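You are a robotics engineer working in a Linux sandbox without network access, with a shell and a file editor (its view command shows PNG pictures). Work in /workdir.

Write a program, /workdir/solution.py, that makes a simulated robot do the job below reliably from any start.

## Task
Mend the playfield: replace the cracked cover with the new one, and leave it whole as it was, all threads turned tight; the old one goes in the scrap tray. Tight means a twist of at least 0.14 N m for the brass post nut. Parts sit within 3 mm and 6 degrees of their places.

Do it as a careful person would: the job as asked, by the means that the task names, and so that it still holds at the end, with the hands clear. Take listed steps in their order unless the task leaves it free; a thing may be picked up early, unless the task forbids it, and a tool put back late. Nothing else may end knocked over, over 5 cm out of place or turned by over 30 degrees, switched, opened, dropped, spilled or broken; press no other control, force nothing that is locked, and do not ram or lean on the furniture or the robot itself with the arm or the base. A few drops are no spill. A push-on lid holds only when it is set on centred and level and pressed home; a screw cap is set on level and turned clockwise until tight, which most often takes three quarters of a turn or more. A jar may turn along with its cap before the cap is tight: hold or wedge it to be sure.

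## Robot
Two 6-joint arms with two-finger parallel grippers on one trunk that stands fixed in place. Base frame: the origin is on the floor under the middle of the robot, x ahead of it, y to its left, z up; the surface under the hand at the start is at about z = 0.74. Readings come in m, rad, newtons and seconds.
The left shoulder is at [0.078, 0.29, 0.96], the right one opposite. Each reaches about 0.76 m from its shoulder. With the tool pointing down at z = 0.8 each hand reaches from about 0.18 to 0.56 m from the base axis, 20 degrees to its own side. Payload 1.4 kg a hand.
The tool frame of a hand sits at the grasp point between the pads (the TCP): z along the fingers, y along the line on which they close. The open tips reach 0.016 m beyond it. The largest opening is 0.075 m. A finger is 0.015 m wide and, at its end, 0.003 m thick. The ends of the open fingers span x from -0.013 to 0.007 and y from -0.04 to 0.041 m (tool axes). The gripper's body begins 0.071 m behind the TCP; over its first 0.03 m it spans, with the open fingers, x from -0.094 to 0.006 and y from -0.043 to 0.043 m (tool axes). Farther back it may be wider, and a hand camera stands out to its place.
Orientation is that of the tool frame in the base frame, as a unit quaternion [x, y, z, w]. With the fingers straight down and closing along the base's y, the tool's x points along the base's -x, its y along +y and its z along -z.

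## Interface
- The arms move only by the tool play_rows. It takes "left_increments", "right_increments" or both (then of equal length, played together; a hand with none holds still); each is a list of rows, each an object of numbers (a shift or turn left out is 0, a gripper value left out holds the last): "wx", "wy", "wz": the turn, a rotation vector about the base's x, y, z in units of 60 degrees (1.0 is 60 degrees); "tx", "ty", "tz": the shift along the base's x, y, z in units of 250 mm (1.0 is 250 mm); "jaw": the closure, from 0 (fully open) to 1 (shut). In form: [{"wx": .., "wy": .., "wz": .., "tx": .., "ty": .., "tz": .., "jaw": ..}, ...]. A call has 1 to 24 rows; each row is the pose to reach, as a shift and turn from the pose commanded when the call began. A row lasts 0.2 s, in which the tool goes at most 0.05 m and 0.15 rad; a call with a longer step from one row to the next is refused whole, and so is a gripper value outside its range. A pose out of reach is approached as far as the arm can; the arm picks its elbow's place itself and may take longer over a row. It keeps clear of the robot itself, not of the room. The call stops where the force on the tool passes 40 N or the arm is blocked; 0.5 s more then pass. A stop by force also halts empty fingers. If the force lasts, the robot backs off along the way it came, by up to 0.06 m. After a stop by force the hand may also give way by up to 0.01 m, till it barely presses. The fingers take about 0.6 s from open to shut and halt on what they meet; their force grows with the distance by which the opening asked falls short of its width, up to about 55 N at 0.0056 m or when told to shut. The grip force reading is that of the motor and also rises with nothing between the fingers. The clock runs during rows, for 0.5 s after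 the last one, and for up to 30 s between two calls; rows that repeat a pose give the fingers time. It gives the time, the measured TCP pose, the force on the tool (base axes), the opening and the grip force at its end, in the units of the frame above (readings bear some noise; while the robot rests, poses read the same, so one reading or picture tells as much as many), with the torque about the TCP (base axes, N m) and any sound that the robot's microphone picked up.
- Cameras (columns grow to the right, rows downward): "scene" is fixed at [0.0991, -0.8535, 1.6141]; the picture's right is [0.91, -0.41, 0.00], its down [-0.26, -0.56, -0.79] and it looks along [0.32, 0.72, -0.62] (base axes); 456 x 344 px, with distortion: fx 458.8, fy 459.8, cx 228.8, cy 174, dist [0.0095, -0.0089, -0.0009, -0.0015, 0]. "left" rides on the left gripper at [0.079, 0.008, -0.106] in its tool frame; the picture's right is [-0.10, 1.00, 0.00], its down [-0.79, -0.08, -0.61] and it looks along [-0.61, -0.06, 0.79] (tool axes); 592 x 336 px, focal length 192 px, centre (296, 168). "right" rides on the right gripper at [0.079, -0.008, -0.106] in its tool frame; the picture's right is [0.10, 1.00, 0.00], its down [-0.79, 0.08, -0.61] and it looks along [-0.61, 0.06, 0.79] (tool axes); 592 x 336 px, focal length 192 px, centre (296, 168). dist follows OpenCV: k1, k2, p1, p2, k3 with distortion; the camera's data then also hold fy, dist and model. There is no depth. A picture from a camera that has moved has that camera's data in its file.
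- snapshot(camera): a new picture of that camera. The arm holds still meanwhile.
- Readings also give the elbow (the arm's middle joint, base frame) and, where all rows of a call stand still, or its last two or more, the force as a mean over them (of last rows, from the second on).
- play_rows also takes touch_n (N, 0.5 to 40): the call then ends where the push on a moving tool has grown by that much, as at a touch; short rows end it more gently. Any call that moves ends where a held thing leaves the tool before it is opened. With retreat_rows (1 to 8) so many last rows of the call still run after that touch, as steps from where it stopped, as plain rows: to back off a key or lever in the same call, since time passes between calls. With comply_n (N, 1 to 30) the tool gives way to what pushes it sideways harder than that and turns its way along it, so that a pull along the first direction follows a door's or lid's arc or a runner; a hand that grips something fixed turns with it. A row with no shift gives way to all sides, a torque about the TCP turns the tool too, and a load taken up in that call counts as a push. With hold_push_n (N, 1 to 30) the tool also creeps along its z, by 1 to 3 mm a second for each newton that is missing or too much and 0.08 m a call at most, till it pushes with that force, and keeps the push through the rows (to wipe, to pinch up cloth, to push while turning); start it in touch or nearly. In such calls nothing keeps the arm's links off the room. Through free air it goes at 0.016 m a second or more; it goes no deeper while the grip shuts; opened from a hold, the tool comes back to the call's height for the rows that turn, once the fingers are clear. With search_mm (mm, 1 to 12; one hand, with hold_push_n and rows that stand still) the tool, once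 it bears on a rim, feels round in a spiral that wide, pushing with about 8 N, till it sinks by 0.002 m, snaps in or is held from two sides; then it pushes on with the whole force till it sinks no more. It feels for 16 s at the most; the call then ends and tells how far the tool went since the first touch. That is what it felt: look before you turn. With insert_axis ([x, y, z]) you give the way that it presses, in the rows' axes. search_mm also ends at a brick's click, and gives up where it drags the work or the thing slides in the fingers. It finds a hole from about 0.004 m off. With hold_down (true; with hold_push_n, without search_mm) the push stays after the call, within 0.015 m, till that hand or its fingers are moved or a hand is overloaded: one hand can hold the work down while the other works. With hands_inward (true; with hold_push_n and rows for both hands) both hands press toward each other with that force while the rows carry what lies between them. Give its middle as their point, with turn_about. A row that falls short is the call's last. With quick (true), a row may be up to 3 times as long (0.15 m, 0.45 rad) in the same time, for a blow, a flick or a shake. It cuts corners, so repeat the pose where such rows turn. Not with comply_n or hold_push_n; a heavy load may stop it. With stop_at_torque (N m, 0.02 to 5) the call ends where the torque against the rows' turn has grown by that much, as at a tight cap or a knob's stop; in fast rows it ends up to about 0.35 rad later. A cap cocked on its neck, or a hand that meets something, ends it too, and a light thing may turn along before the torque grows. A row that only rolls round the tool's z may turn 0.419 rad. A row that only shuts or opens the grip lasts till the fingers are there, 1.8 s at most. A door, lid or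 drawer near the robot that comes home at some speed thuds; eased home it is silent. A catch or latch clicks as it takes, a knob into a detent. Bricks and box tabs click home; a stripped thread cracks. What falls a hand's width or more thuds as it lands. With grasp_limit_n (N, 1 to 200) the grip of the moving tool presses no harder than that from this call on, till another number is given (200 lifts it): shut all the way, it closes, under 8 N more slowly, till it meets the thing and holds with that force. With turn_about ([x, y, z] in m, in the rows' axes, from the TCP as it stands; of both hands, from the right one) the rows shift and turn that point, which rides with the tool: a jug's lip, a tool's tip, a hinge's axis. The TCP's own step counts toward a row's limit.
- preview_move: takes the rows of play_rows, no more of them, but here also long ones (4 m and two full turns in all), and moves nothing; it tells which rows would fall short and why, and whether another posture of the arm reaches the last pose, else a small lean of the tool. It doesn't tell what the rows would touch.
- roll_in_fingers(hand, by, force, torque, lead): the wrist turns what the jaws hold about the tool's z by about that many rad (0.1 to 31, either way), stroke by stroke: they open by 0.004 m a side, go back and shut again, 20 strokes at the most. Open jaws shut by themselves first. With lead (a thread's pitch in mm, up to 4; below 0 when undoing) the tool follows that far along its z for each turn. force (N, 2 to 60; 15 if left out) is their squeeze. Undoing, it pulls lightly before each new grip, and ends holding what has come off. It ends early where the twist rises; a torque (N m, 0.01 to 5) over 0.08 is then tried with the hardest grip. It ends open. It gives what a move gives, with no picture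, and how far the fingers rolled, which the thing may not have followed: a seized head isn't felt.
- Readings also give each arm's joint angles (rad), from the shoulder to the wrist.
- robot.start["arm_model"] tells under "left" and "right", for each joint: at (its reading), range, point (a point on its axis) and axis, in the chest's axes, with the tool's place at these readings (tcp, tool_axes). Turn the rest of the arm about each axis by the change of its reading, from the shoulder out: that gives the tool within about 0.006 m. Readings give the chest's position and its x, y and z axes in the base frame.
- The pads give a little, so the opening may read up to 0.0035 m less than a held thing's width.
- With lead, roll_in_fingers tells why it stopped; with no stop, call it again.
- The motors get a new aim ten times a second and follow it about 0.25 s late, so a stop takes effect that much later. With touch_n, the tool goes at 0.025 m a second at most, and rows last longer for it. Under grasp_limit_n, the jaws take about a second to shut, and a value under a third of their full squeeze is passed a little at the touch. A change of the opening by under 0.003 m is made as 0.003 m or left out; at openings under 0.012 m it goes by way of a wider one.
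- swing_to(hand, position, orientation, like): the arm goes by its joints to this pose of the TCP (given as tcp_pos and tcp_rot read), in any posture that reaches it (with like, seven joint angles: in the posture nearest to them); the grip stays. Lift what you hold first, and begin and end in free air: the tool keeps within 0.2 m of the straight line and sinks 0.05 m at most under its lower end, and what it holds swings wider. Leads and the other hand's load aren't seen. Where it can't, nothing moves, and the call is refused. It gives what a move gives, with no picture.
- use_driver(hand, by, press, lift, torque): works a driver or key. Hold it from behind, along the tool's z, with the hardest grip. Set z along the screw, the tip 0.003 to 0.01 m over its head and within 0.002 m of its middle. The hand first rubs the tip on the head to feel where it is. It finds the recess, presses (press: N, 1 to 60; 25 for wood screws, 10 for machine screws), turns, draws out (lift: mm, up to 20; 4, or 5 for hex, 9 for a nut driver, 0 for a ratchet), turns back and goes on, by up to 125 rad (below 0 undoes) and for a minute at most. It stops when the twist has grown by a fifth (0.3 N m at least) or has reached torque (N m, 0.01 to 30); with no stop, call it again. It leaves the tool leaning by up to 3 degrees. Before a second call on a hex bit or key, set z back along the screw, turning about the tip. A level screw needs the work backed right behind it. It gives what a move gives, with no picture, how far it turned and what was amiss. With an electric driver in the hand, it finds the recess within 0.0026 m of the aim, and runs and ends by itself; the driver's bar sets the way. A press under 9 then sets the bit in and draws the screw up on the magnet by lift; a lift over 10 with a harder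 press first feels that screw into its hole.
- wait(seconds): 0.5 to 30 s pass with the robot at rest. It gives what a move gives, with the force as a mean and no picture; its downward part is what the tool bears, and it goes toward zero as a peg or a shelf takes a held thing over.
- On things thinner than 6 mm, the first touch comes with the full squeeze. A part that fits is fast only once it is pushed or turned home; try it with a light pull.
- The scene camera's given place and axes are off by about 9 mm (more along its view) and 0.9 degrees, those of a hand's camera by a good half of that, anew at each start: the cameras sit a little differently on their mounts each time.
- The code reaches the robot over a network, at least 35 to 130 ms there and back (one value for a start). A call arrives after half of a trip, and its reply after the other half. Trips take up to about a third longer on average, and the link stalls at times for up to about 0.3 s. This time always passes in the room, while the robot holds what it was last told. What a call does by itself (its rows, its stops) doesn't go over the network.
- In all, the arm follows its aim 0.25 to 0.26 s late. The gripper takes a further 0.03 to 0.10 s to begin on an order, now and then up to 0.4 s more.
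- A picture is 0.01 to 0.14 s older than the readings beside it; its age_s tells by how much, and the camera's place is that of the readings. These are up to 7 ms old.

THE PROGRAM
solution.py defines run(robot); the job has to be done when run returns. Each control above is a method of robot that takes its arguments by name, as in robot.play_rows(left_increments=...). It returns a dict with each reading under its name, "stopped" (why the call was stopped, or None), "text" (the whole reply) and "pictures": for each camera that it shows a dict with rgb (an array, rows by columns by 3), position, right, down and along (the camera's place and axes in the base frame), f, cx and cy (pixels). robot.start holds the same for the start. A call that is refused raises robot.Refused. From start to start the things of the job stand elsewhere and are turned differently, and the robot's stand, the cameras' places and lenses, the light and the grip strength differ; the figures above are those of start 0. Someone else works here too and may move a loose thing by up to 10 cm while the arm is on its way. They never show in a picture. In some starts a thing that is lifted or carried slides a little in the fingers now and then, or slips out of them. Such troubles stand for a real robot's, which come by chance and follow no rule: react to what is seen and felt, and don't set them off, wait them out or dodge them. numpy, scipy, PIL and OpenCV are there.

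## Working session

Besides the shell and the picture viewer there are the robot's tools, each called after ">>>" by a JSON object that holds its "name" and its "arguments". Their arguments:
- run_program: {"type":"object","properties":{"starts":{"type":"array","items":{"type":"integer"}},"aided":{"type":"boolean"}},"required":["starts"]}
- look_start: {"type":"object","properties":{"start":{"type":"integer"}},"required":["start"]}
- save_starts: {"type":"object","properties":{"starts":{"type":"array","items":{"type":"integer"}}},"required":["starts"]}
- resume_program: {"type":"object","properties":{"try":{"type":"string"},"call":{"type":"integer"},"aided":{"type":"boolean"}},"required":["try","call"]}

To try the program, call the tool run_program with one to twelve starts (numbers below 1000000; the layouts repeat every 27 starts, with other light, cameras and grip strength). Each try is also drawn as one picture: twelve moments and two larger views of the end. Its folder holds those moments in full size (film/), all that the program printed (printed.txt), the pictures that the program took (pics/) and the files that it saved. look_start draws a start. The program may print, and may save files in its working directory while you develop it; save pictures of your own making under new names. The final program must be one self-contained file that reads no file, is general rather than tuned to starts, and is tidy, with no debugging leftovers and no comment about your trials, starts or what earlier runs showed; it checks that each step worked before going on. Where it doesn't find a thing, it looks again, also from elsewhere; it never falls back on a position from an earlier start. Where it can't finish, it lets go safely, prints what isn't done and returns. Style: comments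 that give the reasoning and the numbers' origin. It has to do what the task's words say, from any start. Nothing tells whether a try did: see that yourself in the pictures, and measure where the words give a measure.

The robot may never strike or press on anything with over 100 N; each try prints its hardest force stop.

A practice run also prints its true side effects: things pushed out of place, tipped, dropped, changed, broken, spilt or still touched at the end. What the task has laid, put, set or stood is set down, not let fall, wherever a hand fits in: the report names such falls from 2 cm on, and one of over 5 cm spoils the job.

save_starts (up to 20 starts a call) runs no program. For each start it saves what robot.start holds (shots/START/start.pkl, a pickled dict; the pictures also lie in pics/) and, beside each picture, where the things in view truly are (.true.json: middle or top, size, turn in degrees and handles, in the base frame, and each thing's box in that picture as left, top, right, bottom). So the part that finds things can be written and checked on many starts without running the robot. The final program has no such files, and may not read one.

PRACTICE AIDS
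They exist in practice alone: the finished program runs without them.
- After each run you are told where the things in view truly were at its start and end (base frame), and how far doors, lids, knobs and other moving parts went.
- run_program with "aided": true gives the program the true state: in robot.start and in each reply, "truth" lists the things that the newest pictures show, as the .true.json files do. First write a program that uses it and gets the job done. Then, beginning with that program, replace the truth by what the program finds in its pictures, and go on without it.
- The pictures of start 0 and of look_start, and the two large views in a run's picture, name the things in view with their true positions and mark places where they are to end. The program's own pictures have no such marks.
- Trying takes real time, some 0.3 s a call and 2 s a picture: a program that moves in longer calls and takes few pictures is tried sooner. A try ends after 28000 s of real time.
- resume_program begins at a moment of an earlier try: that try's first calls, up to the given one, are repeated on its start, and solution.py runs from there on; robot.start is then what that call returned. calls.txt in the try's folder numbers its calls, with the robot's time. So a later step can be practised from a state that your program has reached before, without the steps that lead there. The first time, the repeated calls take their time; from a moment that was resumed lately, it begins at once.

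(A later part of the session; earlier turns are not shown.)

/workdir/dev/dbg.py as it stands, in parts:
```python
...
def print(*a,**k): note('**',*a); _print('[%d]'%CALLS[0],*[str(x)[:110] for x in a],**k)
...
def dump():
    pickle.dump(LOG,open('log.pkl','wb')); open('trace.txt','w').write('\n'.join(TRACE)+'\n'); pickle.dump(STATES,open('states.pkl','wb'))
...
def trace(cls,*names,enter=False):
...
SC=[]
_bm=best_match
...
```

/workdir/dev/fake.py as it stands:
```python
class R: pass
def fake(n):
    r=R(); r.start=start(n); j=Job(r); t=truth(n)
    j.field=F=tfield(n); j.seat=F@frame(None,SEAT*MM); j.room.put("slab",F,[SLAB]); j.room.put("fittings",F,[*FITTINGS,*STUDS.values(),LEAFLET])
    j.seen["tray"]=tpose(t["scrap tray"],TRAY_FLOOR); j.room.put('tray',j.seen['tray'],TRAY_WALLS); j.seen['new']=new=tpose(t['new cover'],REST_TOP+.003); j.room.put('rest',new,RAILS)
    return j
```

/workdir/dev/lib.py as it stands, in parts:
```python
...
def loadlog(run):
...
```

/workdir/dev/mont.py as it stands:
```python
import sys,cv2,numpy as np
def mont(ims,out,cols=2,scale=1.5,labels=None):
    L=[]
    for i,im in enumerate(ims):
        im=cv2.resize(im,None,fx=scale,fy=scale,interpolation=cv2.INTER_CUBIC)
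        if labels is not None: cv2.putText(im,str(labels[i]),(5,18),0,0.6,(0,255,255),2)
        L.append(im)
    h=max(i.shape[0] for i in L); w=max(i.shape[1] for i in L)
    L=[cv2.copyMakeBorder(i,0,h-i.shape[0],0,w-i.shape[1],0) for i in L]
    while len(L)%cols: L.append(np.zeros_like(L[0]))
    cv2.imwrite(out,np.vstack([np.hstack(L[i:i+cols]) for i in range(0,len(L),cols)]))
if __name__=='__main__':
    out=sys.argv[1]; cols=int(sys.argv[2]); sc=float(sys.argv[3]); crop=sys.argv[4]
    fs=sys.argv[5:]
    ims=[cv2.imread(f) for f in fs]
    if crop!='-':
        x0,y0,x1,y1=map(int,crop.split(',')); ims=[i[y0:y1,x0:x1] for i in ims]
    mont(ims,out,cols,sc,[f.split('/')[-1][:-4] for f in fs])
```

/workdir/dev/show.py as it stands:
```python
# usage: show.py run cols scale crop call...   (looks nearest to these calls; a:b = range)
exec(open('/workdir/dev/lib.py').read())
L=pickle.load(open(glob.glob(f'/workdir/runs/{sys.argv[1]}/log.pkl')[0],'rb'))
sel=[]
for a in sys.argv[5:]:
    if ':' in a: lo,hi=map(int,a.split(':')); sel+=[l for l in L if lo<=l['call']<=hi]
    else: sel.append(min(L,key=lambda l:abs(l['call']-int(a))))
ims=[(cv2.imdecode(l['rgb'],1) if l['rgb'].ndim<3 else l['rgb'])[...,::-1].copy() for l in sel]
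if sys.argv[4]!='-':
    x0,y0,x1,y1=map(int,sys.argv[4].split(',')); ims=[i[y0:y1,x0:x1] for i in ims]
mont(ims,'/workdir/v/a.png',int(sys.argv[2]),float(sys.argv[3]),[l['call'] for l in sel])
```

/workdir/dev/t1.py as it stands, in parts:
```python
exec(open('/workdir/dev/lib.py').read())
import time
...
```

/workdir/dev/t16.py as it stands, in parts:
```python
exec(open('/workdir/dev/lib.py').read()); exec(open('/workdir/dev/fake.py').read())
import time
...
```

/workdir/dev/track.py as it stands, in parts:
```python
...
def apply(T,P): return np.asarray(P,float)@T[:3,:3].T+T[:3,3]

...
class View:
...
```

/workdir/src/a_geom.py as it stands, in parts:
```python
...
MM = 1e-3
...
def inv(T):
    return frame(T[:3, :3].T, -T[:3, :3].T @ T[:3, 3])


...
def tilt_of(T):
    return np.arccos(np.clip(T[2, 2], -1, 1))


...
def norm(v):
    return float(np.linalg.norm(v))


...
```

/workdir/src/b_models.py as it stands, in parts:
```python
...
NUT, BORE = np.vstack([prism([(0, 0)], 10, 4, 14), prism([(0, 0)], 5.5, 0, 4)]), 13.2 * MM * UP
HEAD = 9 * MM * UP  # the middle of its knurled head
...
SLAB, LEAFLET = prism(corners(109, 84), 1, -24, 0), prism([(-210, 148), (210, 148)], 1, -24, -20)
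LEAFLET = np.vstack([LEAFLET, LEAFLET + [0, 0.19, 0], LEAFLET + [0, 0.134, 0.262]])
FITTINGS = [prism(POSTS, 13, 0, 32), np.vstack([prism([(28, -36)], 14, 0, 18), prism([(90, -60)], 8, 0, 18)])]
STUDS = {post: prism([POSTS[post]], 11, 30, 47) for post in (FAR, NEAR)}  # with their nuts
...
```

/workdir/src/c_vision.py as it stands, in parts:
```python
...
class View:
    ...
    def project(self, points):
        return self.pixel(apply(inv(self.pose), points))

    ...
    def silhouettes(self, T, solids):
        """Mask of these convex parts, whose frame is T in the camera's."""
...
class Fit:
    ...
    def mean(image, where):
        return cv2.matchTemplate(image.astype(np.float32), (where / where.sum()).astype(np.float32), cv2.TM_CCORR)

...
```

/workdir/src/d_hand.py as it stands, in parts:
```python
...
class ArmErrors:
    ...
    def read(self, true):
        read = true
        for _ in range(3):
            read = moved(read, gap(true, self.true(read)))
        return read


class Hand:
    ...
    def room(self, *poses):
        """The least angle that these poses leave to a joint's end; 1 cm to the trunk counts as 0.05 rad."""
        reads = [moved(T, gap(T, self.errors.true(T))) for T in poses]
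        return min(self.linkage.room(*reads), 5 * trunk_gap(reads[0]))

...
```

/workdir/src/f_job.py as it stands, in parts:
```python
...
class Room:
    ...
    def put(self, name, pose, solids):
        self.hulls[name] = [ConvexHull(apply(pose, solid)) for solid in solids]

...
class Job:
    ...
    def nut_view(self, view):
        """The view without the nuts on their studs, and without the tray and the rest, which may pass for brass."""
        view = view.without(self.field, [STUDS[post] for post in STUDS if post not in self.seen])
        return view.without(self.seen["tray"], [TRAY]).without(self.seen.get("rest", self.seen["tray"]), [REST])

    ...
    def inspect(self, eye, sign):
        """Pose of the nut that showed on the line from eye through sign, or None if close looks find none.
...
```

>>> {"name": "run_program", "arguments": {"starts": [200,202,205,213,219,223], "aided": true}}

```text
start 200: the program ran to its end; ended at 986 s after 561 calls; force stops 0; side effects: none; picture: runs/018_start200/film.png
truly, at the start (base frame, m): new cover middle [0.294, 0.141, 0.755], turned -39.0 degrees; brass post nut middle [0.508, 0.049, 0.803], turned -78.0 degrees; brass post nut middle [0.409, -0.008, 0.803], turned -78.0 degrees; cracked cover middle [0.459, 0.02, 0.794], turned -78.0 degrees; scrap top [0.5, -0.211, 0.744], turned -78.0 degrees; cover rest middle [0.285, 0.14, 0.747], turned -39.0 degrees; scrap tray middle [0.5, -0.211, 0.752], turned -78.0 degrees; playfield leaflet middle [0.698, 0.034, 0.873], turned -78.0 degrees
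truly, at the end (base frame, m): new cover middle [0.294, 0.141, 0.755], turned -39.0 degrees; brass post nut middle [0.508, 0.049, 0.803], turned -78.0 degrees; brass post nut middle [0.395, 0.023, 0.772], turned 147.0 degrees; cracked cover middle [0.459, 0.02, 0.794], turned -78.0 degrees; scrap top [0.5, -0.211, 0.744], turned -78.0 degrees; cover rest middle [0.285, 0.14, 0.747], turned -39.0 degrees; scrap tray middle [0.5, -0.211, 0.752], turned -78.0 degrees; playfield leaflet middle [0.698, 0.034, 0.873], turned -78.0 degrees; long shooter spring middle [0.538, -0.469, 0.784], turned -78.0 degrees; short barrel spring middle [0.548, -0.518, 0.759], turned -78.0 degrees; spring peg block middle [0.548, -0.518, 0.75], turned -78.0 degrees; brass shooter collar middle [0.558, -0.567, 0.755], turned -78.0 degrees; shooter rod middle [0.586, -0.704, 0.841], turned -78.0 degrees
[81] RESULT 0 True 18 [([-53.0, 60.0, 39.0], 0), ([-63.0, -61.0, 8.0], 0)]
[103] Trying again: the fingers lost the nut on its stud
[260] RESULT 1 True 171 [([-53.0, 60.0, 39.0], 0), ([-60.0, -127.0, -17.0], 0)]
[283] Trying again: the fingers lost the nut on its stud
[296] Trying again: the fingers lost the nut on its stud
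[343] RESULT 2 True 74 [([-53.0, 60.0, 39.0], 0), ([-74.0, -66.0, 8.0], 0)]
[368] Trying again: a nut cannot be reached
[384] Trying again: a nut cannot be reached
[404] Trying again: a nut cannot be reached
[420] Trying again: a nut cannot be reached
[436] Trying again: a nut cannot be reached
[491] Trying again: a nut cannot be reached
[510] Trying again: a nut cannot be reached
[526] Trying again: a nut cannot be reached
[544] Trying again: a nut cannot be reached
[560] Trying again: a nut cannot be reached
[561] RESULT 3 False 210 [([-53.0, 60.0, 39.0], 0), ([-51.0, -56.0, 8.0], 0)]

start 202: the program ran to its end; ended at 1366 s after 845 calls; force stops 0; side effects: none; picture: runs/018_start202/film.png
truly, at the start (base frame, m): new cover middle [0.489, 0.161, 0.755], turned -62.0 degrees; brass post nut middle [0.543, 0.013, 0.803], turned -78.0 degrees; brass post nut middle [0.445, -0.044, 0.803], turned -78.0 degrees; cracked cover middle [0.494, -0.015, 0.794], turned -78.0 degrees; scrap top [0.535, -0.247, 0.744], turned -78.0 degrees; cover rest middle [0.48, 0.163, 0.747], turned -62.0 degrees; scrap tray middle [0.535, -0.247, 0.752], turned -78.0 degrees
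truly, at the end (base frame, m): new cover middle [0.489, 0.161, 0.755], turned -62.0 degrees; brass post nut middle [0.543, 0.013, 0.803], turned -78.0 degrees; brass post nut middle [0.431, -0.031, 0.772], turned 129.0 degrees; cracked cover middle [0.494, -0.015, 0.794], turned -78.0 degrees; scrap top [0.535, -0.247, 0.744], turned -78.0 degrees; cover rest middle [0.48, 0.163, 0.747], turned -62.0 degrees; scrap tray middle [0.535, -0.247, 0.752], turned -78.0 degrees; playfield leaflet middle [0.734, -0.002, 0.873], turned -78.0 degrees
[62] Trying again: the left arm stopped: stopped in row 4 (left hand): the held thing left the tool; the commanded pose is now th
[141] RESULT 0 True 44 [([-52.0, 60.0, 39.0], 0), ([-70.0, -63.0, 8.0], 0)]
[183] Trying again: the fingers missed a nut
[213] Trying again: the left hand lost what it held
[235] Trying again: a nut cannot be reached
[330] RESULT 1 True 179 [([-52.0, 60.0, 39.0], 0), ([-60.0, -122.0, -17.0], 0)]
[380] Trying again: a nut cannot be reached
[485] Trying again: a nut cannot be reached
[547] Trying again: a nut cannot be reached
[577] Trying again: a nut cannot be reached
[592] Trying again: the fingers lost the nut on its stud
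[708] Trying again: a nut was not found
[747] Trying again: a nut cannot be reached
[798] Trying again: the fingers missed a nut
[809] Trying again: the fingers lost the nut on its stud
[844] Trying again: a nut cannot be reached
[845] RESULT 2 False 507 [([-52.0, 60.0, 39.0], 0), ([-32.0, -59.0, 8.0], 4)]

start 205: the program ran to its end; ended at 514 s after 310 calls; force stops 0; side effects: none; picture: runs/018_start205/film.png
truly, at the start (base frame, m): new cover middle [0.474, 0.173, 0.755], turned -115.0 degrees; brass post nut middle [0.543, 0.013, 0.803], turned -78.0 degrees; brass post nut middle [0.445, -0.044, 0.803], turned -78.0 degrees; cracked cover middle [0.494, -0.015, 0.794], turned -78.0 degrees; scrap top [0.535, -0.247, 0.744], turned -78.0 degrees; cover rest middle [0.47, 0.181, 0.747], turned -115.0 degrees; scrap tray middle [0.535, -0.247, 0.752], turned -78.0 degrees
truly, at the end (base frame, m): 
[122] RESULT 0 True 46 [([-52.0, 60.0, 39.0], 0), ([-75.0, -68.0, 8.0], 0)]
[147] Trying again: a nut cannot be reached
[163] Trying again: a nut cannot be reached
[181] Trying again: a nut cannot be reached
[197] Trying again: a nut cannot be reached
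[213] Trying again: a nut cannot be reached
[231] Trying again: a nut cannot be reached
[247] Trying again: a nut cannot be reached
[263] Trying again: a nut cannot be reached
[292] Trying again: a nut cannot be reached
[309] Trying again: a nut cannot be reached
[310] RESULT 1 False 180 [([-52.0, 60.0, 39.0], 0), ([-47.0, -50.0, 58.0], 0)]

start 213: the program ran to its end; ended at 685 s after 389 calls; force stops 0; side effects: none; picture: runs/018_start213/film.png
truly, at the start (base frame, m): new cover middle [0.249, 0.313, 0.755], turned -70.0 degrees; brass post nut middle [0.472, 0.226, 0.803], turned -78.0 degrees; brass post nut middle [0.374, 0.169, 0.803], turned -78.0 degrees; cracked cover middle [0.423, 0.197, 0.794], turned -78.0 degrees; scrap top [0.465, -0.034, 0.744], turned -78.0 degrees; cover rest middle [0.24, 0.316, 0.747], turned -70.0 degrees; scrap tray middle [0.465, -0.034, 0.752], turned -78.0 degrees; playfield leaflet middle [0.663, 0.211, 0.873], turned -78.0 degrees; long shooter spring middle [0.502, -0.292, 0.784], turned -78.0 degrees
truly, at the end (base frame, m): new cover middle [0.249, 0.313, 0.755], turned -70.0 degrees; brass post nut middle [0.394, 0.253, 0.772], turned -73.0 degrees; brass post nut middle [0.374, 0.169, 0.803], turned -78.0 degrees; cracked cover middle [0.423, 0.197, 0.794], turned -78.0 degrees; scrap top [0.465, -0.034, 0.744], turned -78.0 degrees; cover rest middle [0.24, 0.316, 0.747], turned -70.0 degrees; playfield leaflet middle [0.663, 0.211, 0.873], turned -78.0 degrees; scrap tray middle [0.465, -0.034, 0.752], turned -78.0 degrees; long shooter spring middle [0.502, -0.292, 0.784], turned -78.0 degrees; shooter rod middle [0.55, -0.527, 0.841], turned -78.0 degrees; short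 barrel spring middle [0.512, -0.341, 0.759], turned -78.0 degrees; spring peg block middle [0.512, -0.341, 0.75], turned -78.0 degrees; shooter housing middle [0.581, -0.674, 0.762], turned -78.0 degrees
[79] RESULT 0 True 18 [([-90.0, 49.0, 8.0], 0), ([-18.0, -48.0, 39.0], 0)]
[199] RESULT 1 True 112 [([-2.0, -127.0, -17.0], 0), ([-18.0, -48.0, 39.0], 0)]
[253] RESULT 2 True 44 [([-94.0, 45.0, 8.0], 0), ([-18.0, -48.0, 39.0], 0)]
[337] RESULT 3 True 76 [([-72.0, -64.0, 8.0], 0), ([-18.0, -48.0, 39.0], 0)]
[389] RESULT 4 True 44 [([-96.0, -11.0, 8.0], 0), ([-18.0, -48.0, 39.0], 0)]

start 219: the program ran to its end; ended at 946 s after 547 calls; force stops 0; side effects: none; picture: runs/018_start219/film.png
truly, at the start (base frame, m): new cover middle [0.491, 0.381, 0.755], turned -66.0 degrees; brass post nut middle [0.543, 0.226, 0.803], turned -78.0 degrees; brass post nut middle [0.445, 0.169, 0.803], turned -78.0 degrees; cracked cover middle [0.494, 0.197, 0.794], turned -78.0 degrees; scrap top [0.535, -0.034, 0.744], turned -78.0 degrees; cover rest middle [0.482, 0.384, 0.747], turned -66.0 degrees; scrap tray middle [0.535, -0.034, 0.752], turned -78.0 degrees; playfield leaflet middle [0.734, 0.211, 0.873], turned -78.0 degrees
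truly, at the end (base frame, m): 
[73] Trying again: the fingers lost the nut on its stud
[177] Trying again: a nut cannot be reached
[193] Trying again: a nut cannot be reached
[262] Trying again: a nut cannot be reached
[339] Trying again: a nut is not where it was
[379] Trying again: a nut cannot be reached
[425] Trying again: a nut cannot be reached
[438] Trying again: the fingers lost the nut on its stud
[456] Trying again: a nut cannot be reached
[546] Trying again: a nut cannot be reached
[547] RESULT 0 False 486 [([-53.0, 60.0, 39.0], 0), ([48.0, 6.0, 11.0], 90)]

start 223: the program ran to its end; ended at 559 s after 327 calls; force stops 0; side effects: none; picture: runs/018_start223/film.png
truly, at the start (base frame, m): new cover middle [0.328, 0.283, 0.755], turned -71.0 degrees; brass post nut middle [0.508, 0.19, 0.803], turned -78.0 degrees; brass post nut middle [0.409, 0.133, 0.803], turned -78.0 degrees; cracked cover middle [0.459, 0.162, 0.794], turned -78.0 degrees; scrap top [0.5, -0.07, 0.744], turned -78.0 degrees; cover rest middle [0.32, 0.287, 0.747], turned -71.0 degrees; scrap tray middle [0.5, -0.07, 0.752], turned -78.0 degrees; playfield leaflet middle [0.698, 0.175, 0.873], turned -78.0 degrees; long shooter spring middle [0.538, -0.327, 0.784], turned -78.0 degrees
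truly, at the end (base frame, m): new cover middle [0.328, 0.283, 0.755], turned -71.0 degrees; brass post nut middle [0.508, 0.19, 0.803], turned -78.0 degrees; brass post nut middle [0.386, 0.181, 0.772], turned 106.0 degrees; cracked cover middle [0.459, 0.162, 0.794], turned -78.0 degrees; scrap top [0.5, -0.07, 0.744], turned -78.0 degrees; cover rest middle [0.32, 0.287, 0.747], turned -71.0 degrees; scrap tray middle [0.5, -0.07, 0.752], turned -78.0 degrees; playfield leaflet middle [0.698, 0.175, 0.873], turned -78.0 degrees; long shooter spring middle [0.538, -0.327, 0.784], turned -78.0 degrees; short barrel spring middle [0.548, -0.376, 0.759], turned -78.0 degrees; brass shooter collar middle [0.558, -0.425, 0.755], turned -78.0 degrees; spring peg block middle [0.548, -0.376, 0.75], turned -78.0 degrees; shooter rod middle [0.586, -0.563, 0.841], turned -78.0 degrees
[73] Trying again: the fingers lost the nut on its stud
[96] RESULT 0 True 35 [([-52.0, 60.0, 39.0], 0), ([-53.0, -116.0, -17.0], 0)]
[142] Trying again: the fingers lost the nut on its stud
[161] RESULT 1 True 57 [([-52.0, 60.0, 39.0], 0), ([-62.0, -125.0, -17.0], 0)]
[217] RESULT 2 True 46 [([-52.0, 60.0, 39.0], 0), ([-62.0, -126.0, -17.0], 0)]
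[269] RESULT 3 True 44 [([-52.0, 60.0, 39.0], 0), ([-71.0, -63.0, 8.0], 0)]
[327] RESULT 4 True 50 [([-52.0, 60.0, 39.0], 0), ([-69.0, -61.0, 8.0], 0)]
```

```bash
cd /workdir && f(){ grep -v "approach\|no anchor\|wrench\|lower\|>>" runs/018_start$1/trace.txt | awk -F'[][ ]' -v a=$2 -v b=$3 '$2>=a && $2<=b' | sed 's/, (\[-5[23].0, 60.0, 39.0\], 0)//; s/(\[-5[23].0, 60.0, 39.0\], 0), //; s/\.0//g; s/ t[0-9]*\] */] /' | cut -c1-170; }; f 200 85 390; echo; f 205 125 170
```

```text
[88] take_nut left lean 10 rights 10 held [ 0.9 -0.  20.6] w 019
[89] DROP at [-28. -48.  48.]
[98] look_over 1.6mm
[103] ** Trying again: the fingers lost the nut on its stud
[111] look_over None
[113] signs [[-38, -122, -15], [-47, -15, 43], [-47, -16, 43], [-47, -16, 43]] true [([-28, -49, 42], 90)]
[119] inspect [-47. -16.  43.] -> False score 118 true [([-28, -49, 42], 90)]
[125] inspect [ -38. -122.  -15.] -> ([-39, -121, -19], 180) score 355 true [([-28, -49, 42], 90)]
[125] find_nut [ -39. -121.  -10.] tilt 180
[140] take_nut left lean 1 rights 180 held [0.1 0.  4.7] w 019
[146] park_nut [ -22. -138.   -7.] tilt 150 lean 30
[146] ready_nut False
[153] look_over None
[157] signs [[-32, -16, 41], [-14, -144, -15]] true [([-18, -145, -17], 180)]
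[163] inspect [ -14. -144.  -15.] -> ([-17, -144, -19], 180) score 353 true [([-18, -145, -17], 180)]
[163] find_nut [ -17. -144.  -10.] tilt 180
[170] take_nut right lean 30 rights 150 held [2.3 0.  5. ] w 019
[173] !! play_rows ['stopped in row 7 (right hand): the force on the tool changed by as much as was asked; the commanded pose now lies on the']
[175] park_nut [ -16. -139.   -9.] tilt 120 lean 30
[175] ready_nut False
[183] look_over None
[187] signs [[-32, -19, 43], [-19, -135, -13], [-19, -136, -14]] true [([-19, -134, -14], 90)]
[193] inspect [ -19. -136.  -14.] -> ([-19, -135, -14], 90) score 302 true [([-19, -134, -14], 90)]
[193] find_nut [ -10. -132.  -14.] tilt 90
[200] take_nut right lean 31 rights 60 held [ 7.6  0.  14.3] w 019
[205] park_nut [   2. -126.  -23.] tilt 15 lean 46
[205] ready_nut False
[212] look_over None
[216] signs [[-4, -121, -15]] true [([-6, -122, -17], 0)]
[222] inspect [  -4. -121.  -15.] -> False score -93 true [([-80, -185, -17], 0)]
[224] signs [[-35, -17, 41], [-78, -185, -15], [-34, -20, 42]] true [([-80, -185, -17], 0)]
[230] inspect [ -78. -185.  -15.] -> ([-78, -184, -15], 0) score 382 true [([-80, -185, -17], 0)]
[230] find_nut [ -78. -184.  -24.] tilt 0
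[237] take_nut right lean 15 rights 15 held [ 3.2 -0.  20.3] w 019
[242] park_nut [ -60. -125.  -24.] tilt 0 lean 15
[242] ready_nut False
[249] look_over None
[253] signs [[-35, -15, 41], [-59, -126, -15]] true [([-60, -127, -17], 0)]
[259] inspect [ -59. -126.  -15.] -> ([-59, -126, -15], 0) score 443 true [([-60, -127, -17], 0)]
[259] find_nut [ -59. -126.  -24.] tilt 0
[259] ready_nut True
[260] ** RESULT 1 True 171 [([-60, -127, -17], 0)]
[268] take_nut left lean 10 rights 10 held [ 1.3 -0.  20.5] w 019
[269] DROP at [-28. -40.  48.]
[278] look_over 13.6mm
[283] ** Trying again: the fingers lost the nut on its stud
[291] look_over 0.5mm
[296] ** Trying again: the fingers lost the nut on its stud
[304] look_over None
[306] signs [[-32, -31, 41]] true [([-32, -32, 39], 0)]
[312] inspect [-32. -31.  41.] -> ([-32, -31, 41], 0) score 249 true [([-32, -32, 39], 0)]
[312] find_nut [-32. -31.  32.] tilt 0
[319] take_nut left lean 15 rights 15 held [ 2.7  0.  20.4] w 019
[324] park_nut [-72. -66.   0.] tilt 0 lean 15
[324] ready_nut False
[330] look_over None
[332] signs [] true [([-74, -66, 8], 0)]
[334] signs [] true [([-74, -66, 8], 0)]
[336] signs [[-72, -66, 9]] true [([-74, -66, 8], 0)]
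[342] inspect [-72. -66.   9.] -> ([-72, -66, 9], 0) score 279 true [([-74, -66, 8], 0)]
[342] find_nut [-72. -66.  -0.] tilt 0
[342] ready_nut True
[343] ** RESULT 2 True 74 [([-74, -66, 8], 0)]
[350] take_nut left lean 10 rights 10 held [ 1.2  0.1 19.2] w 019
[351] DROP at [-50. -58.  48.]
[360] look_over None
[362] signs [[-51, -53, 11], [-51, -53, 11]] true [([-51, -56, 8], 0)]
[368] inspect [-51. -53.  11.] -> ([-50, -55, 9], 0) score 186 true [([-51, -56, 8], 0)]
[368] find_nut [-50. -55.  -0.] tilt 0
[368] ** Trying again: a nut cannot be reached
[376] look_over None
[378] signs [[-49, -53, 11], [-45, -17, 43]] true [([-51, -56, 8], 0)]
[384] inspect [-49. -53.  11.] -> ([-52, -53, 9], 0) score 186 true [([-51, -56, 8], 0)]
[384] find_nut [-52. -53.  -0.] tilt 0
[384] ** Trying again: a nut cannot be reached

[129] take_nut left lean 25 rights 25 held [ 3.8  0.  20.2] w 019
[130] DROP at [-43. -49.  48.]
[139] look_over None
[141] signs [[-46, -53, 10], [-46, -53, 10]] true [([-47, -50, 58], 0)]
[147] inspect [-46. -53.  10.] -> ([-47, -54, 5], 180) score 195 true [([-47, -50, 58], 0)]
[147] find_nut [-47. -54.  14.] tilt 180
[147] ** Trying again: a nut cannot be reached
[155] look_over None
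[157] signs [[-46, -54, 10], [-47, -15, 43]] true [([-47, -50, 58], 0)]
[163] inspect [-46. -54.  10.] -> ([-49, -52, 5], 180) score 210 true [([-47, -50, 58], 0)]
[163] find_nut [-49. -52.  14.] tilt 180
[163] ** Trying again: a nut cannot be reached
```

```bash
cd /workdir && cat > dev/tr.sh <<'EOF'
#!/bin/bash
# tr.sh run from to
grep -v "approach\|no anchor\|wrench\|lower\|>>\|ready_nut\|find_nut" runs/$1/trace.txt | awk -F'[][ ]' -v a=$2 -v b=$3 '$2>=a && $2<=b' | sed 's/, (\[-5[23].0, 60.0, 39.0\], 0)//; s/(\[-5[23].0, 60.0, 39.0\], 0), //; s/\.0\([],]\)/\1/g; s/ t[0-9]*\] */] /; s/Trying again: //' | cut -c1-150
EOF
chmod +x dev/tr.sh; dev/tr.sh 018_start219 60 200; echo ...; dev/tr.sh 018_start219 255 345;  echo; dev/tr.sh 018_start202 55 385; python3 dev/show.py 018_start205 3 0.7 - 143 145 147 161 163 141
```

```text
[60] take_nut left lean 10 rights 10 held [ 3.8  0.  22. ] w 0.018
[61] DROP at [-24. -40.  48.]
[70] look_over -3.7mm
[73] ** the fingers lost the nut on its stud
[81] look_over None
[83] signs [[116, 53, -14]] true [([48, 6, 11], 90)]
[89] inspect [116.  53. -14.] -> False score 88 true [([48, 6, 11], 90)]
[91] signs [[116, 53, -14]] true [([48, 6, 11], 90)]
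[93] signs [[-26, -10, 42], [120, 53, -14], [-21, -29, 42], [-18, -36, 42]] true [([48, 6, 11], 90)]
[99] inspect [-18. -36.  42.] -> False score 138 true [([48, 6, 11], 90)]
[105] inspect [-26. -10.  42.] -> False score 161 true [([48, 6, 11], 90)]
[107] signs [[-78, -80, -15]] true [([48, 6, 11], 90)]
[113] inspect [-78. -80. -15.] -> False score -29 true [([48, 6, 11], 90)]
[115] signs [[-77, -82, -13]] true [([48, 6, 11], 90)]
[117] signs [[-51, -13, 43], [-69, -15, 10], [-52, -11, 43]] true [([48, 6, 11], 90)]
[123] inspect [-51. -13.  43.] -> False score 159 true [([48, 6, 11], 90)]
[129] inspect [-69. -15.  10.] -> False score 153 true [([48, 6, 11], 90)]
[131] signs [[-71, 15, 11]] true [([48, 6, 11], 90)]
[137] inspect [-71.  15.  11.] -> False score 158 true [([48, 6, 11], 90)]
[139] signs [[-133, 58, -13], [120, 52, -13], [121, 51, -13], [-140, 63, -15], [-127, 35, -14]] true [([48, 6, 11], 90)]
[141] signs [[-52, -14, 43]] true [([48, 6, 11], 90)]
[143] signs [[-54, 4, 41]] true [([48, 6, 11], 90)]
[149] inspect [-54.   4.  41.] -> False score 148 true [([48, 6, 11], 90)]
[151] signs [[-48, 8, 43], [-24, -39, 43], [-47, -26, 43]] true [([48, 6, 11], 90)]
[157] inspect [-47. -26.  43.] -> False score 128 true [([48, 6, 11], 90)]
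[159] signs [] true [([48, 6, 11], 90)]
[161] signs [[-39, -20, 43], [-81, -87, -13], [-29, -41, 42]] true [([48, 6, 11], 90)]
[167] inspect [-29. -41.  42.] -> False score 156 true [([48, 6, 11], 90)]
[169] signs [[-71, -13, 11], [-53, -11, 42], [-26, 21, 11]] true [([48, 6, 11], 90)]
[171] signs [[-54, -9, 43], [-73, 36, 10], [-47, -16, 42], [-73, -8, 10], [-51, -19, 41], [-73, -9, 10], [-73, 6, 10]] true [([48, 6, 11], 90)]
[177] inspect [-73.  36.  10.] -> ([-62, 39, -5], 45) score 178 true [([48, 6, 11], 90)]
[177] ** a nut cannot be reached
[185] look_over None
[187] signs [[-72, 39, 11]] true [([48, 6, 11], 90)]
[193] inspect [-72.  39.  11.] -> ([-62, 39, -6], 45) score 182 true [([48, 6, 11], 90)]
[193] ** a nut cannot be reached
...
[256] inspect [-76. -84. -13.] -> False score 106 true [([48, 6, 11], 90)]
[262] inspect [118.  52. -13.] -> ([116, 55, -14], 90) score 174 true [([48, 6, 11], 90)]
[262] ** a nut cannot be reached
[271] look_over None
[273] signs [[-22, -16, 43], [119, 53, -14], [-15, -38, 43], [-22, -18, 42], [-18, -37, 42]] true [([48, 6, 11], 90)]
[279] inspect [119.  53. -14.] -> False score 51 true [([48, 6, 11], 90)]
[285] inspect [-22. -16.  43.] -> False score 151 true [([48, 6, 11], 90)]
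[291] inspect [-15. -38.  43.] -> False score 150 true [([48, 6, 11], 90)]
[293] signs [[-27, -8, 42], [118, 54, -14], [-21, -29, 42], [-18, -35, 42], [-36, 19, 43]] true [([48, 6, 11], 90)]
[299] inspect [-36.  19.  43.] -> False score 123 true [([48, 6, 11], 90)]
[301] signs [[-133, 57, -13], [121, 52, -13], [-139, 63, -15], [-119, 28, -14], [-119, 28, -14], [-138, 83, -13]] true [([48, 6, 11], 90)]
[303] signs [[116, 53, -14]] true [([48, 6, 11], 90)]
[305] signs [[-78, -83, -13], [118, 48, -14]] true [([48, 6, 11], 90)]
[311] inspect [-78. -83. -13.] -> False score -27 true [([48, 6, 11], 90)]
[313] signs [[-81, -82, -15]] true [([48, 6, 11], 90)]
[315] signs [[-71, 14, 11]] true [([48, 6, 11], 90)]
[321] inspect [-71.  14.  11.] -> False score 160 true [([48, 6, 11], 90)]
[323] signs [[-52, -12, 43], [-71, -3, 11], [-52, -13, 43], [-52, -6, 42], [-43, -20, 42]] true [([48, 6, 11], 90)]
[329] inspect [-43. -20.  42.] -> False score 105 true [([48, 6, 11], 90)]
[335] inspect [-52.  -6.  42.] -> ([-53, 8, 43], 45) score 172 true [([48, 6, 11], 90)]
[339] ** a nut is not where it was

[62] !! play_rows ['stopped in row 4 (left hand): the held thing left the tool; the commanded pose is now the measured one']
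[62] ** the left arm stopped: stopped in row 4 (left hand): the held thing left the tool; the commanded pose is now the measured one
[70] look_over 4.7mm
[83] pulls 14 [1.1, 1.1, 1.7, 13.2] 4.700
[88] park_nut [-72. -66.   0.] tilt 0 lean 15
[96] take_nut left lean 15 rights 15 held [ 2.4  0.  19.3] w 0.019
[97] DROP at [-40. -44.  48.]
[106] look_over None
[108] signs [[-41, -44, 41], [-49, -7, 42]] true [([-40, -43, 39], 0)]
[114] inspect [-41. -44.  41.] -> ([-41, -43, 41], 0) score 279 true [([-40, -43, 39], 0)]
[121] take_nut left lean 15 rights 15 held [ 1.3  0.  19.4] w 0.019
[126] park_nut [-71. -65.   0.] tilt 0 lean 14
[132] look_over None
[134] signs [[-69, -62, 9], [-52, 0, 41], [-69, -63, 9]] true [([-70, -63, 8], 0)]
[140] inspect [-69. -63.   9.] -> ([-70, -63, 9], 0) score 274 true [([-70, -63, 8], 0)]
[141] ** RESULT 0 True 44 [([-70, -63, 8], 0)]
[150] take_nut left lean 15 rights 15 held [ 2.   0.  18.9] w 0.019
[151] DROP at [-28. -36.  48.]
[160] look_over None
[162] signs [[-7, -19, 9], [-49, -6, 42], [-51, -11, 43]] true [([-31, -36, 39], 0)]
[168] inspect [-51. -11.  43.] -> ([-52, -22, 49], 180) score 191 true [([-31, -36, 39], 0)]
[183] ** the fingers missed a nut
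[191] look_over None
[193] signs [[-31, -36, 41], [-49, 6, 41]] true [([-31, -36, 39], 0)]
[199] inspect [-49.   6.  41.] -> False score 131 true [([-31, -36, 39], 0)]
[205] inspect [-31. -36.  41.] -> ([-31, -36, 41], 0) score 263 true [([-31, -36, 39], 0)]
[212] take_nut left lean 15 rights 15 held [ 2.8  0.  21.3] w 0.018
[213] !! play_rows ['stopped in row 6 (left hand): the held thing left the tool; the commanded pose is now the measured one']
[213] ** the left hand lost what it held
[221] look_over None
[223] signs [[-167, -128, -14], [-71, 24, 11], [-73, 38, 10]] true [([-165, -127, -14], 90)]
[229] inspect [-71.  24.  11.] -> False score 131 true [([-165, -127, -14], 90)]
[235] inspect [-73.  38.  10.] -> ([-52, 47, -10], 45) score 189 true [([-165, -127, -14], 90)]
[235] ** a nut cannot be reached
[243] look_over None
[245] signs [[-52, -20, 43]] true [([-165, -127, -14], 90)]
[251] inspect [-52. -20.  43.] -> False score 53 true [([-165, -127, -14], 90)]
[253] signs [] true [([-165, -127, -14], 90)]
[256] signs [[-33, -19, 42]] true [([-165, -127, -14], 90)]
[262] inspect [-33. -19.  42.] -> False score 167 true [([-165, -127, -14], 90)]
[265] signs [[-73, 7, 11], [-14, 5, 10]] true [([-165, -127, -14], 90)]
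[271] inspect [-73.   7.  11.] -> False score 158 true [([-165, -127, -14], 90)]
[277] inspect [-14.   5.  10.] -> False score 70 true [([-165, -127, -14], 90)]
[279] signs [[-167, -128, -14], [-71, -14, 9]] true [([-165, -127, -14], 90)]
[285] inspect [-71. -14.   9.] -> False score 130 true [([-165, -127, -14], 90)]
[291] inspect [-167. -128.  -14.] -> ([-168, -129, -14], 90) score 343 true [([-165, -127, -14], 90)]
[308] take_nut right lean 31 rights 59 held [ 4.7 -0.  16.2] w 0.019
[312] !! play_rows ['stopped in row 6 (right hand): the force on the tool changed by as much as was asked; the commanded pose now lies on the']
[314] park_nut [ -60. -124.  -23.] tilt 14 lean 46
[321] look_over None
[323] signs [[-71, 22, 11], [-60, -121, -15]] true [([-60, -122, -17], 0)]
[329] inspect [ -60. -121.  -15.] -> ([-60, -121, -15], 0) score 476 true [([-60, -122, -17], 0)]
[330] ** RESULT 1 True 179 [([-60, -122, -17], 0)]
[337] take_nut left lean 15 rights 15 held [ 3.5  0.  20.9] w 0.019
[338] DROP at [-41. -63.  48.]
[347] look_over None
[349] signs [[-42, -61, 9], [-40, -57, 10]] true [([-43, -62, 8], 0)]
[355] inspect [-40. -57.  10.] -> False score 159 true [([-43, -62, 8], 0)]
[357] signs [[-43, -53, 10]] true [([-43, -62, 8], 0)]
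[359] signs [[-72, -7, 11], [-53, -10, 42]] true [([-43, -62, 8], 0)]
[365] inspect [-53. -10.  42.] -> False score 65 true [([-43, -62, 8], 0)]
[371] inspect [-72.  -7.  11.] -> False score 150 true [([-43, -62, 8], 0)]
[374] signs [[-43, -61, 9], [-33, -18, 42]] true [([-43, -62, 8], 0)]
[380] inspect [-33. -18.  42.] -> ([-43, -6, 31], 0) score 181 true [([-43, -62, 8], 0)]
[380] ** a nut cannot be reached
```

View /workdir/v/a.png

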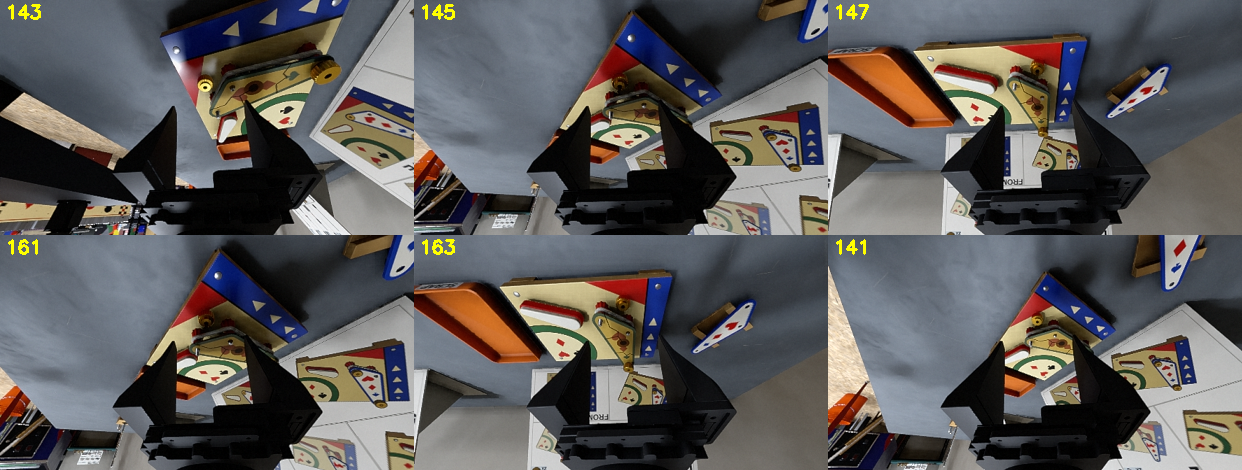

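```bash
cd /workdir
cat > dev/mkinsp.py <<'EOF'
# builds /tmp/insp.pkl: inspections (views, eye, sign, true) from the traces
exec(open('/workdir/dev/lib.py').read())
import re,os
FIX={'018_start205':(130,[-47,-52,6]),'018_start219':(74,[116,54,-14])}
D=[]
for run in sorted(sum((glob.glob('/workdir/runs/%s_*'%a) for a in sys.argv[1:]),[])):
    run=run.split('/')[-1]; L=loadlog(run); last=None
    for line in open(f'/workdir/runs/{run}/trace.txt'):
        c=int(line[1:].split()[0])
        if ' signs ' in line: last=[l for l in L if l['call']==c][0]; prev=c
        if ' inspect ' in line:
            sign=np.array(re.search(r'inspect \[(.*?)\]',line)[1].split(),float); true=eval(line.split('true ')[1])
            if run in FIX and c>FIX[run][0]: true=[(FIX[run][1],180 if '205' in run else 90)]
            ls=[l for l in L if prev<l['call']<=c]; prev=c; F=last['field']
            D.append(dict(name=run[9:]+':%d'%c,field=F,seen=last['seen'],eye=last['pose'][:3,3],sign=apply(F,sign*MM),first=last['view'].__dict__,views=[l['view'].__dict__ for l in ls],true=[(apply(F,np.array(p)*MM),t) for p,t in true]))
for d in D:
    for v in d['views']+[d['first']]: v['rgb']=v['rgb'].astype(np.uint8)
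pickle.dump(D,open('/tmp/insp.pkl','wb')); print(len(D))
EOF
python3 dev/mkinsp.py 018
cat > dev/t17.py <<'EOF'
exec(open('/workdir/dev/lib.py').read()); exec(open('/workdir/dev/fake.py').read())
from multiprocessing import Pool
def mk(d): v=View.__new__(View); v.__dict__.update(d); v.rgb=v.rgb.astype(np.float32); return v
j=fake(0); SC=[]; _bm=best_match
def best_match(m):
    r=_bm(m); SC.append(r); return r
def one(d):
    j.field=F=d['field']; j.seen=d['seen']; j.room.put("slab",F,[SLAB]); j.room.put("fittings",F,[*FITTINGS,*STUDS.values(),LEAFLET])
    V=[j.nut_view(mk(v)) for v in d['views']]; j.close_looks=lambda p:V
    if len(V)<2: return None
    j.inspect(d['eye'],d['sign']); s,nuts=SC[-1]; nut=np.mean(nuts,0); h=apply(nut,HEAD)
    c,t=min(d['true'],key=lambda t:norm(t[0]-h)); feats=[];ims=[]
    for v,T in zip(V,nuts):
        m=(v.silhouettes(inv(v.pose)@T,[NUT])>0)&(v.hidden==0)
        u=v.project(apply(T,HEAD)); z=apply(inv(v.pose),h)[2]/v.focal[0]/.0005
        ims.append(np.ascontiguousarray(cv2.warpAffine(v.rgb,np.array([[z,0,45-u[0]*z],[0,z,45-u[1]*z]]),(90,90))[...,::-1].astype(np.uint8)))
    return dict(name=d['name'],true=norm(c-h)<.012,s=s,tilt=round(np.degrees(tilt_of(nut))),ttilt=t,nuts=nuts,im=np.hstack(ims+ims[:1]*(3-len(ims))),at=(apply(inv(F),h)/MM).round())
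D=pickle.load(open('/tmp/insp.pkl','rb'))
with Pool(2) as p: R_=p.map(one,D)
pickle.dump(R_,open('/tmp/inspres.pkl','wb')); R_=[r for r in R_ if r]
T=sorted([r for r in R_ if r['true']],key=lambda r:r['s']); Fa=sorted([r for r in R_ if not r['true']],key=lambda r:-r['s'])
print(len(T),[round(r['s']) for r in T]); print(len(Fa),[round(r['s']) for r in Fa][:30]); print('wrong',[(r['name'],r['tilt'],r['ttilt']) for r in T if abs(r['tilt']-r['ttilt'])>20])
S=T[:6]+T[12:30:3]+Fa[:16]
mont([r['im'] for r in S],'/workdir/v/a.png',4,1.2,['%s %s %d t%d'%('T' if r['true'] else 'F',r['name'],r['s'],r['tilt']) for r in S])
EOF
time python3 dev/t17.py
```

```text
161
60 [138, 140, 143, 161, 161, 165, 172, 178, 180, 182, 185, 186, 188, 189, 189, 189, 189, 190, 192, 199, 201, 203, 203, 205, 208, 210, 215, 228, 250, 258, 264, 265, 267, 270, 279, 279, 280, 280, 283, 283, 284, 289, 292, 299, 300, 300, 314, 337, 347, 353, 355, 366, 384, 443, 454, 470, 477, 477, 481, 481]
101 [360, 278, 201, 197, 191, 189, 187, 183, 182, 181, 180, 179, 179, 179, 178, 178, 176, 176, 173, 173, 172, 170, 170, 169, 169, 169, 168, 168, 168, 166]
wrong [('202:610', 45, 0), ('200:456', 45, 0), ('202:507', 90, 0), ('202:825', 180, 4)]
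real	1m39.185s
user	3m6.700s
sys	0m1.097s
```

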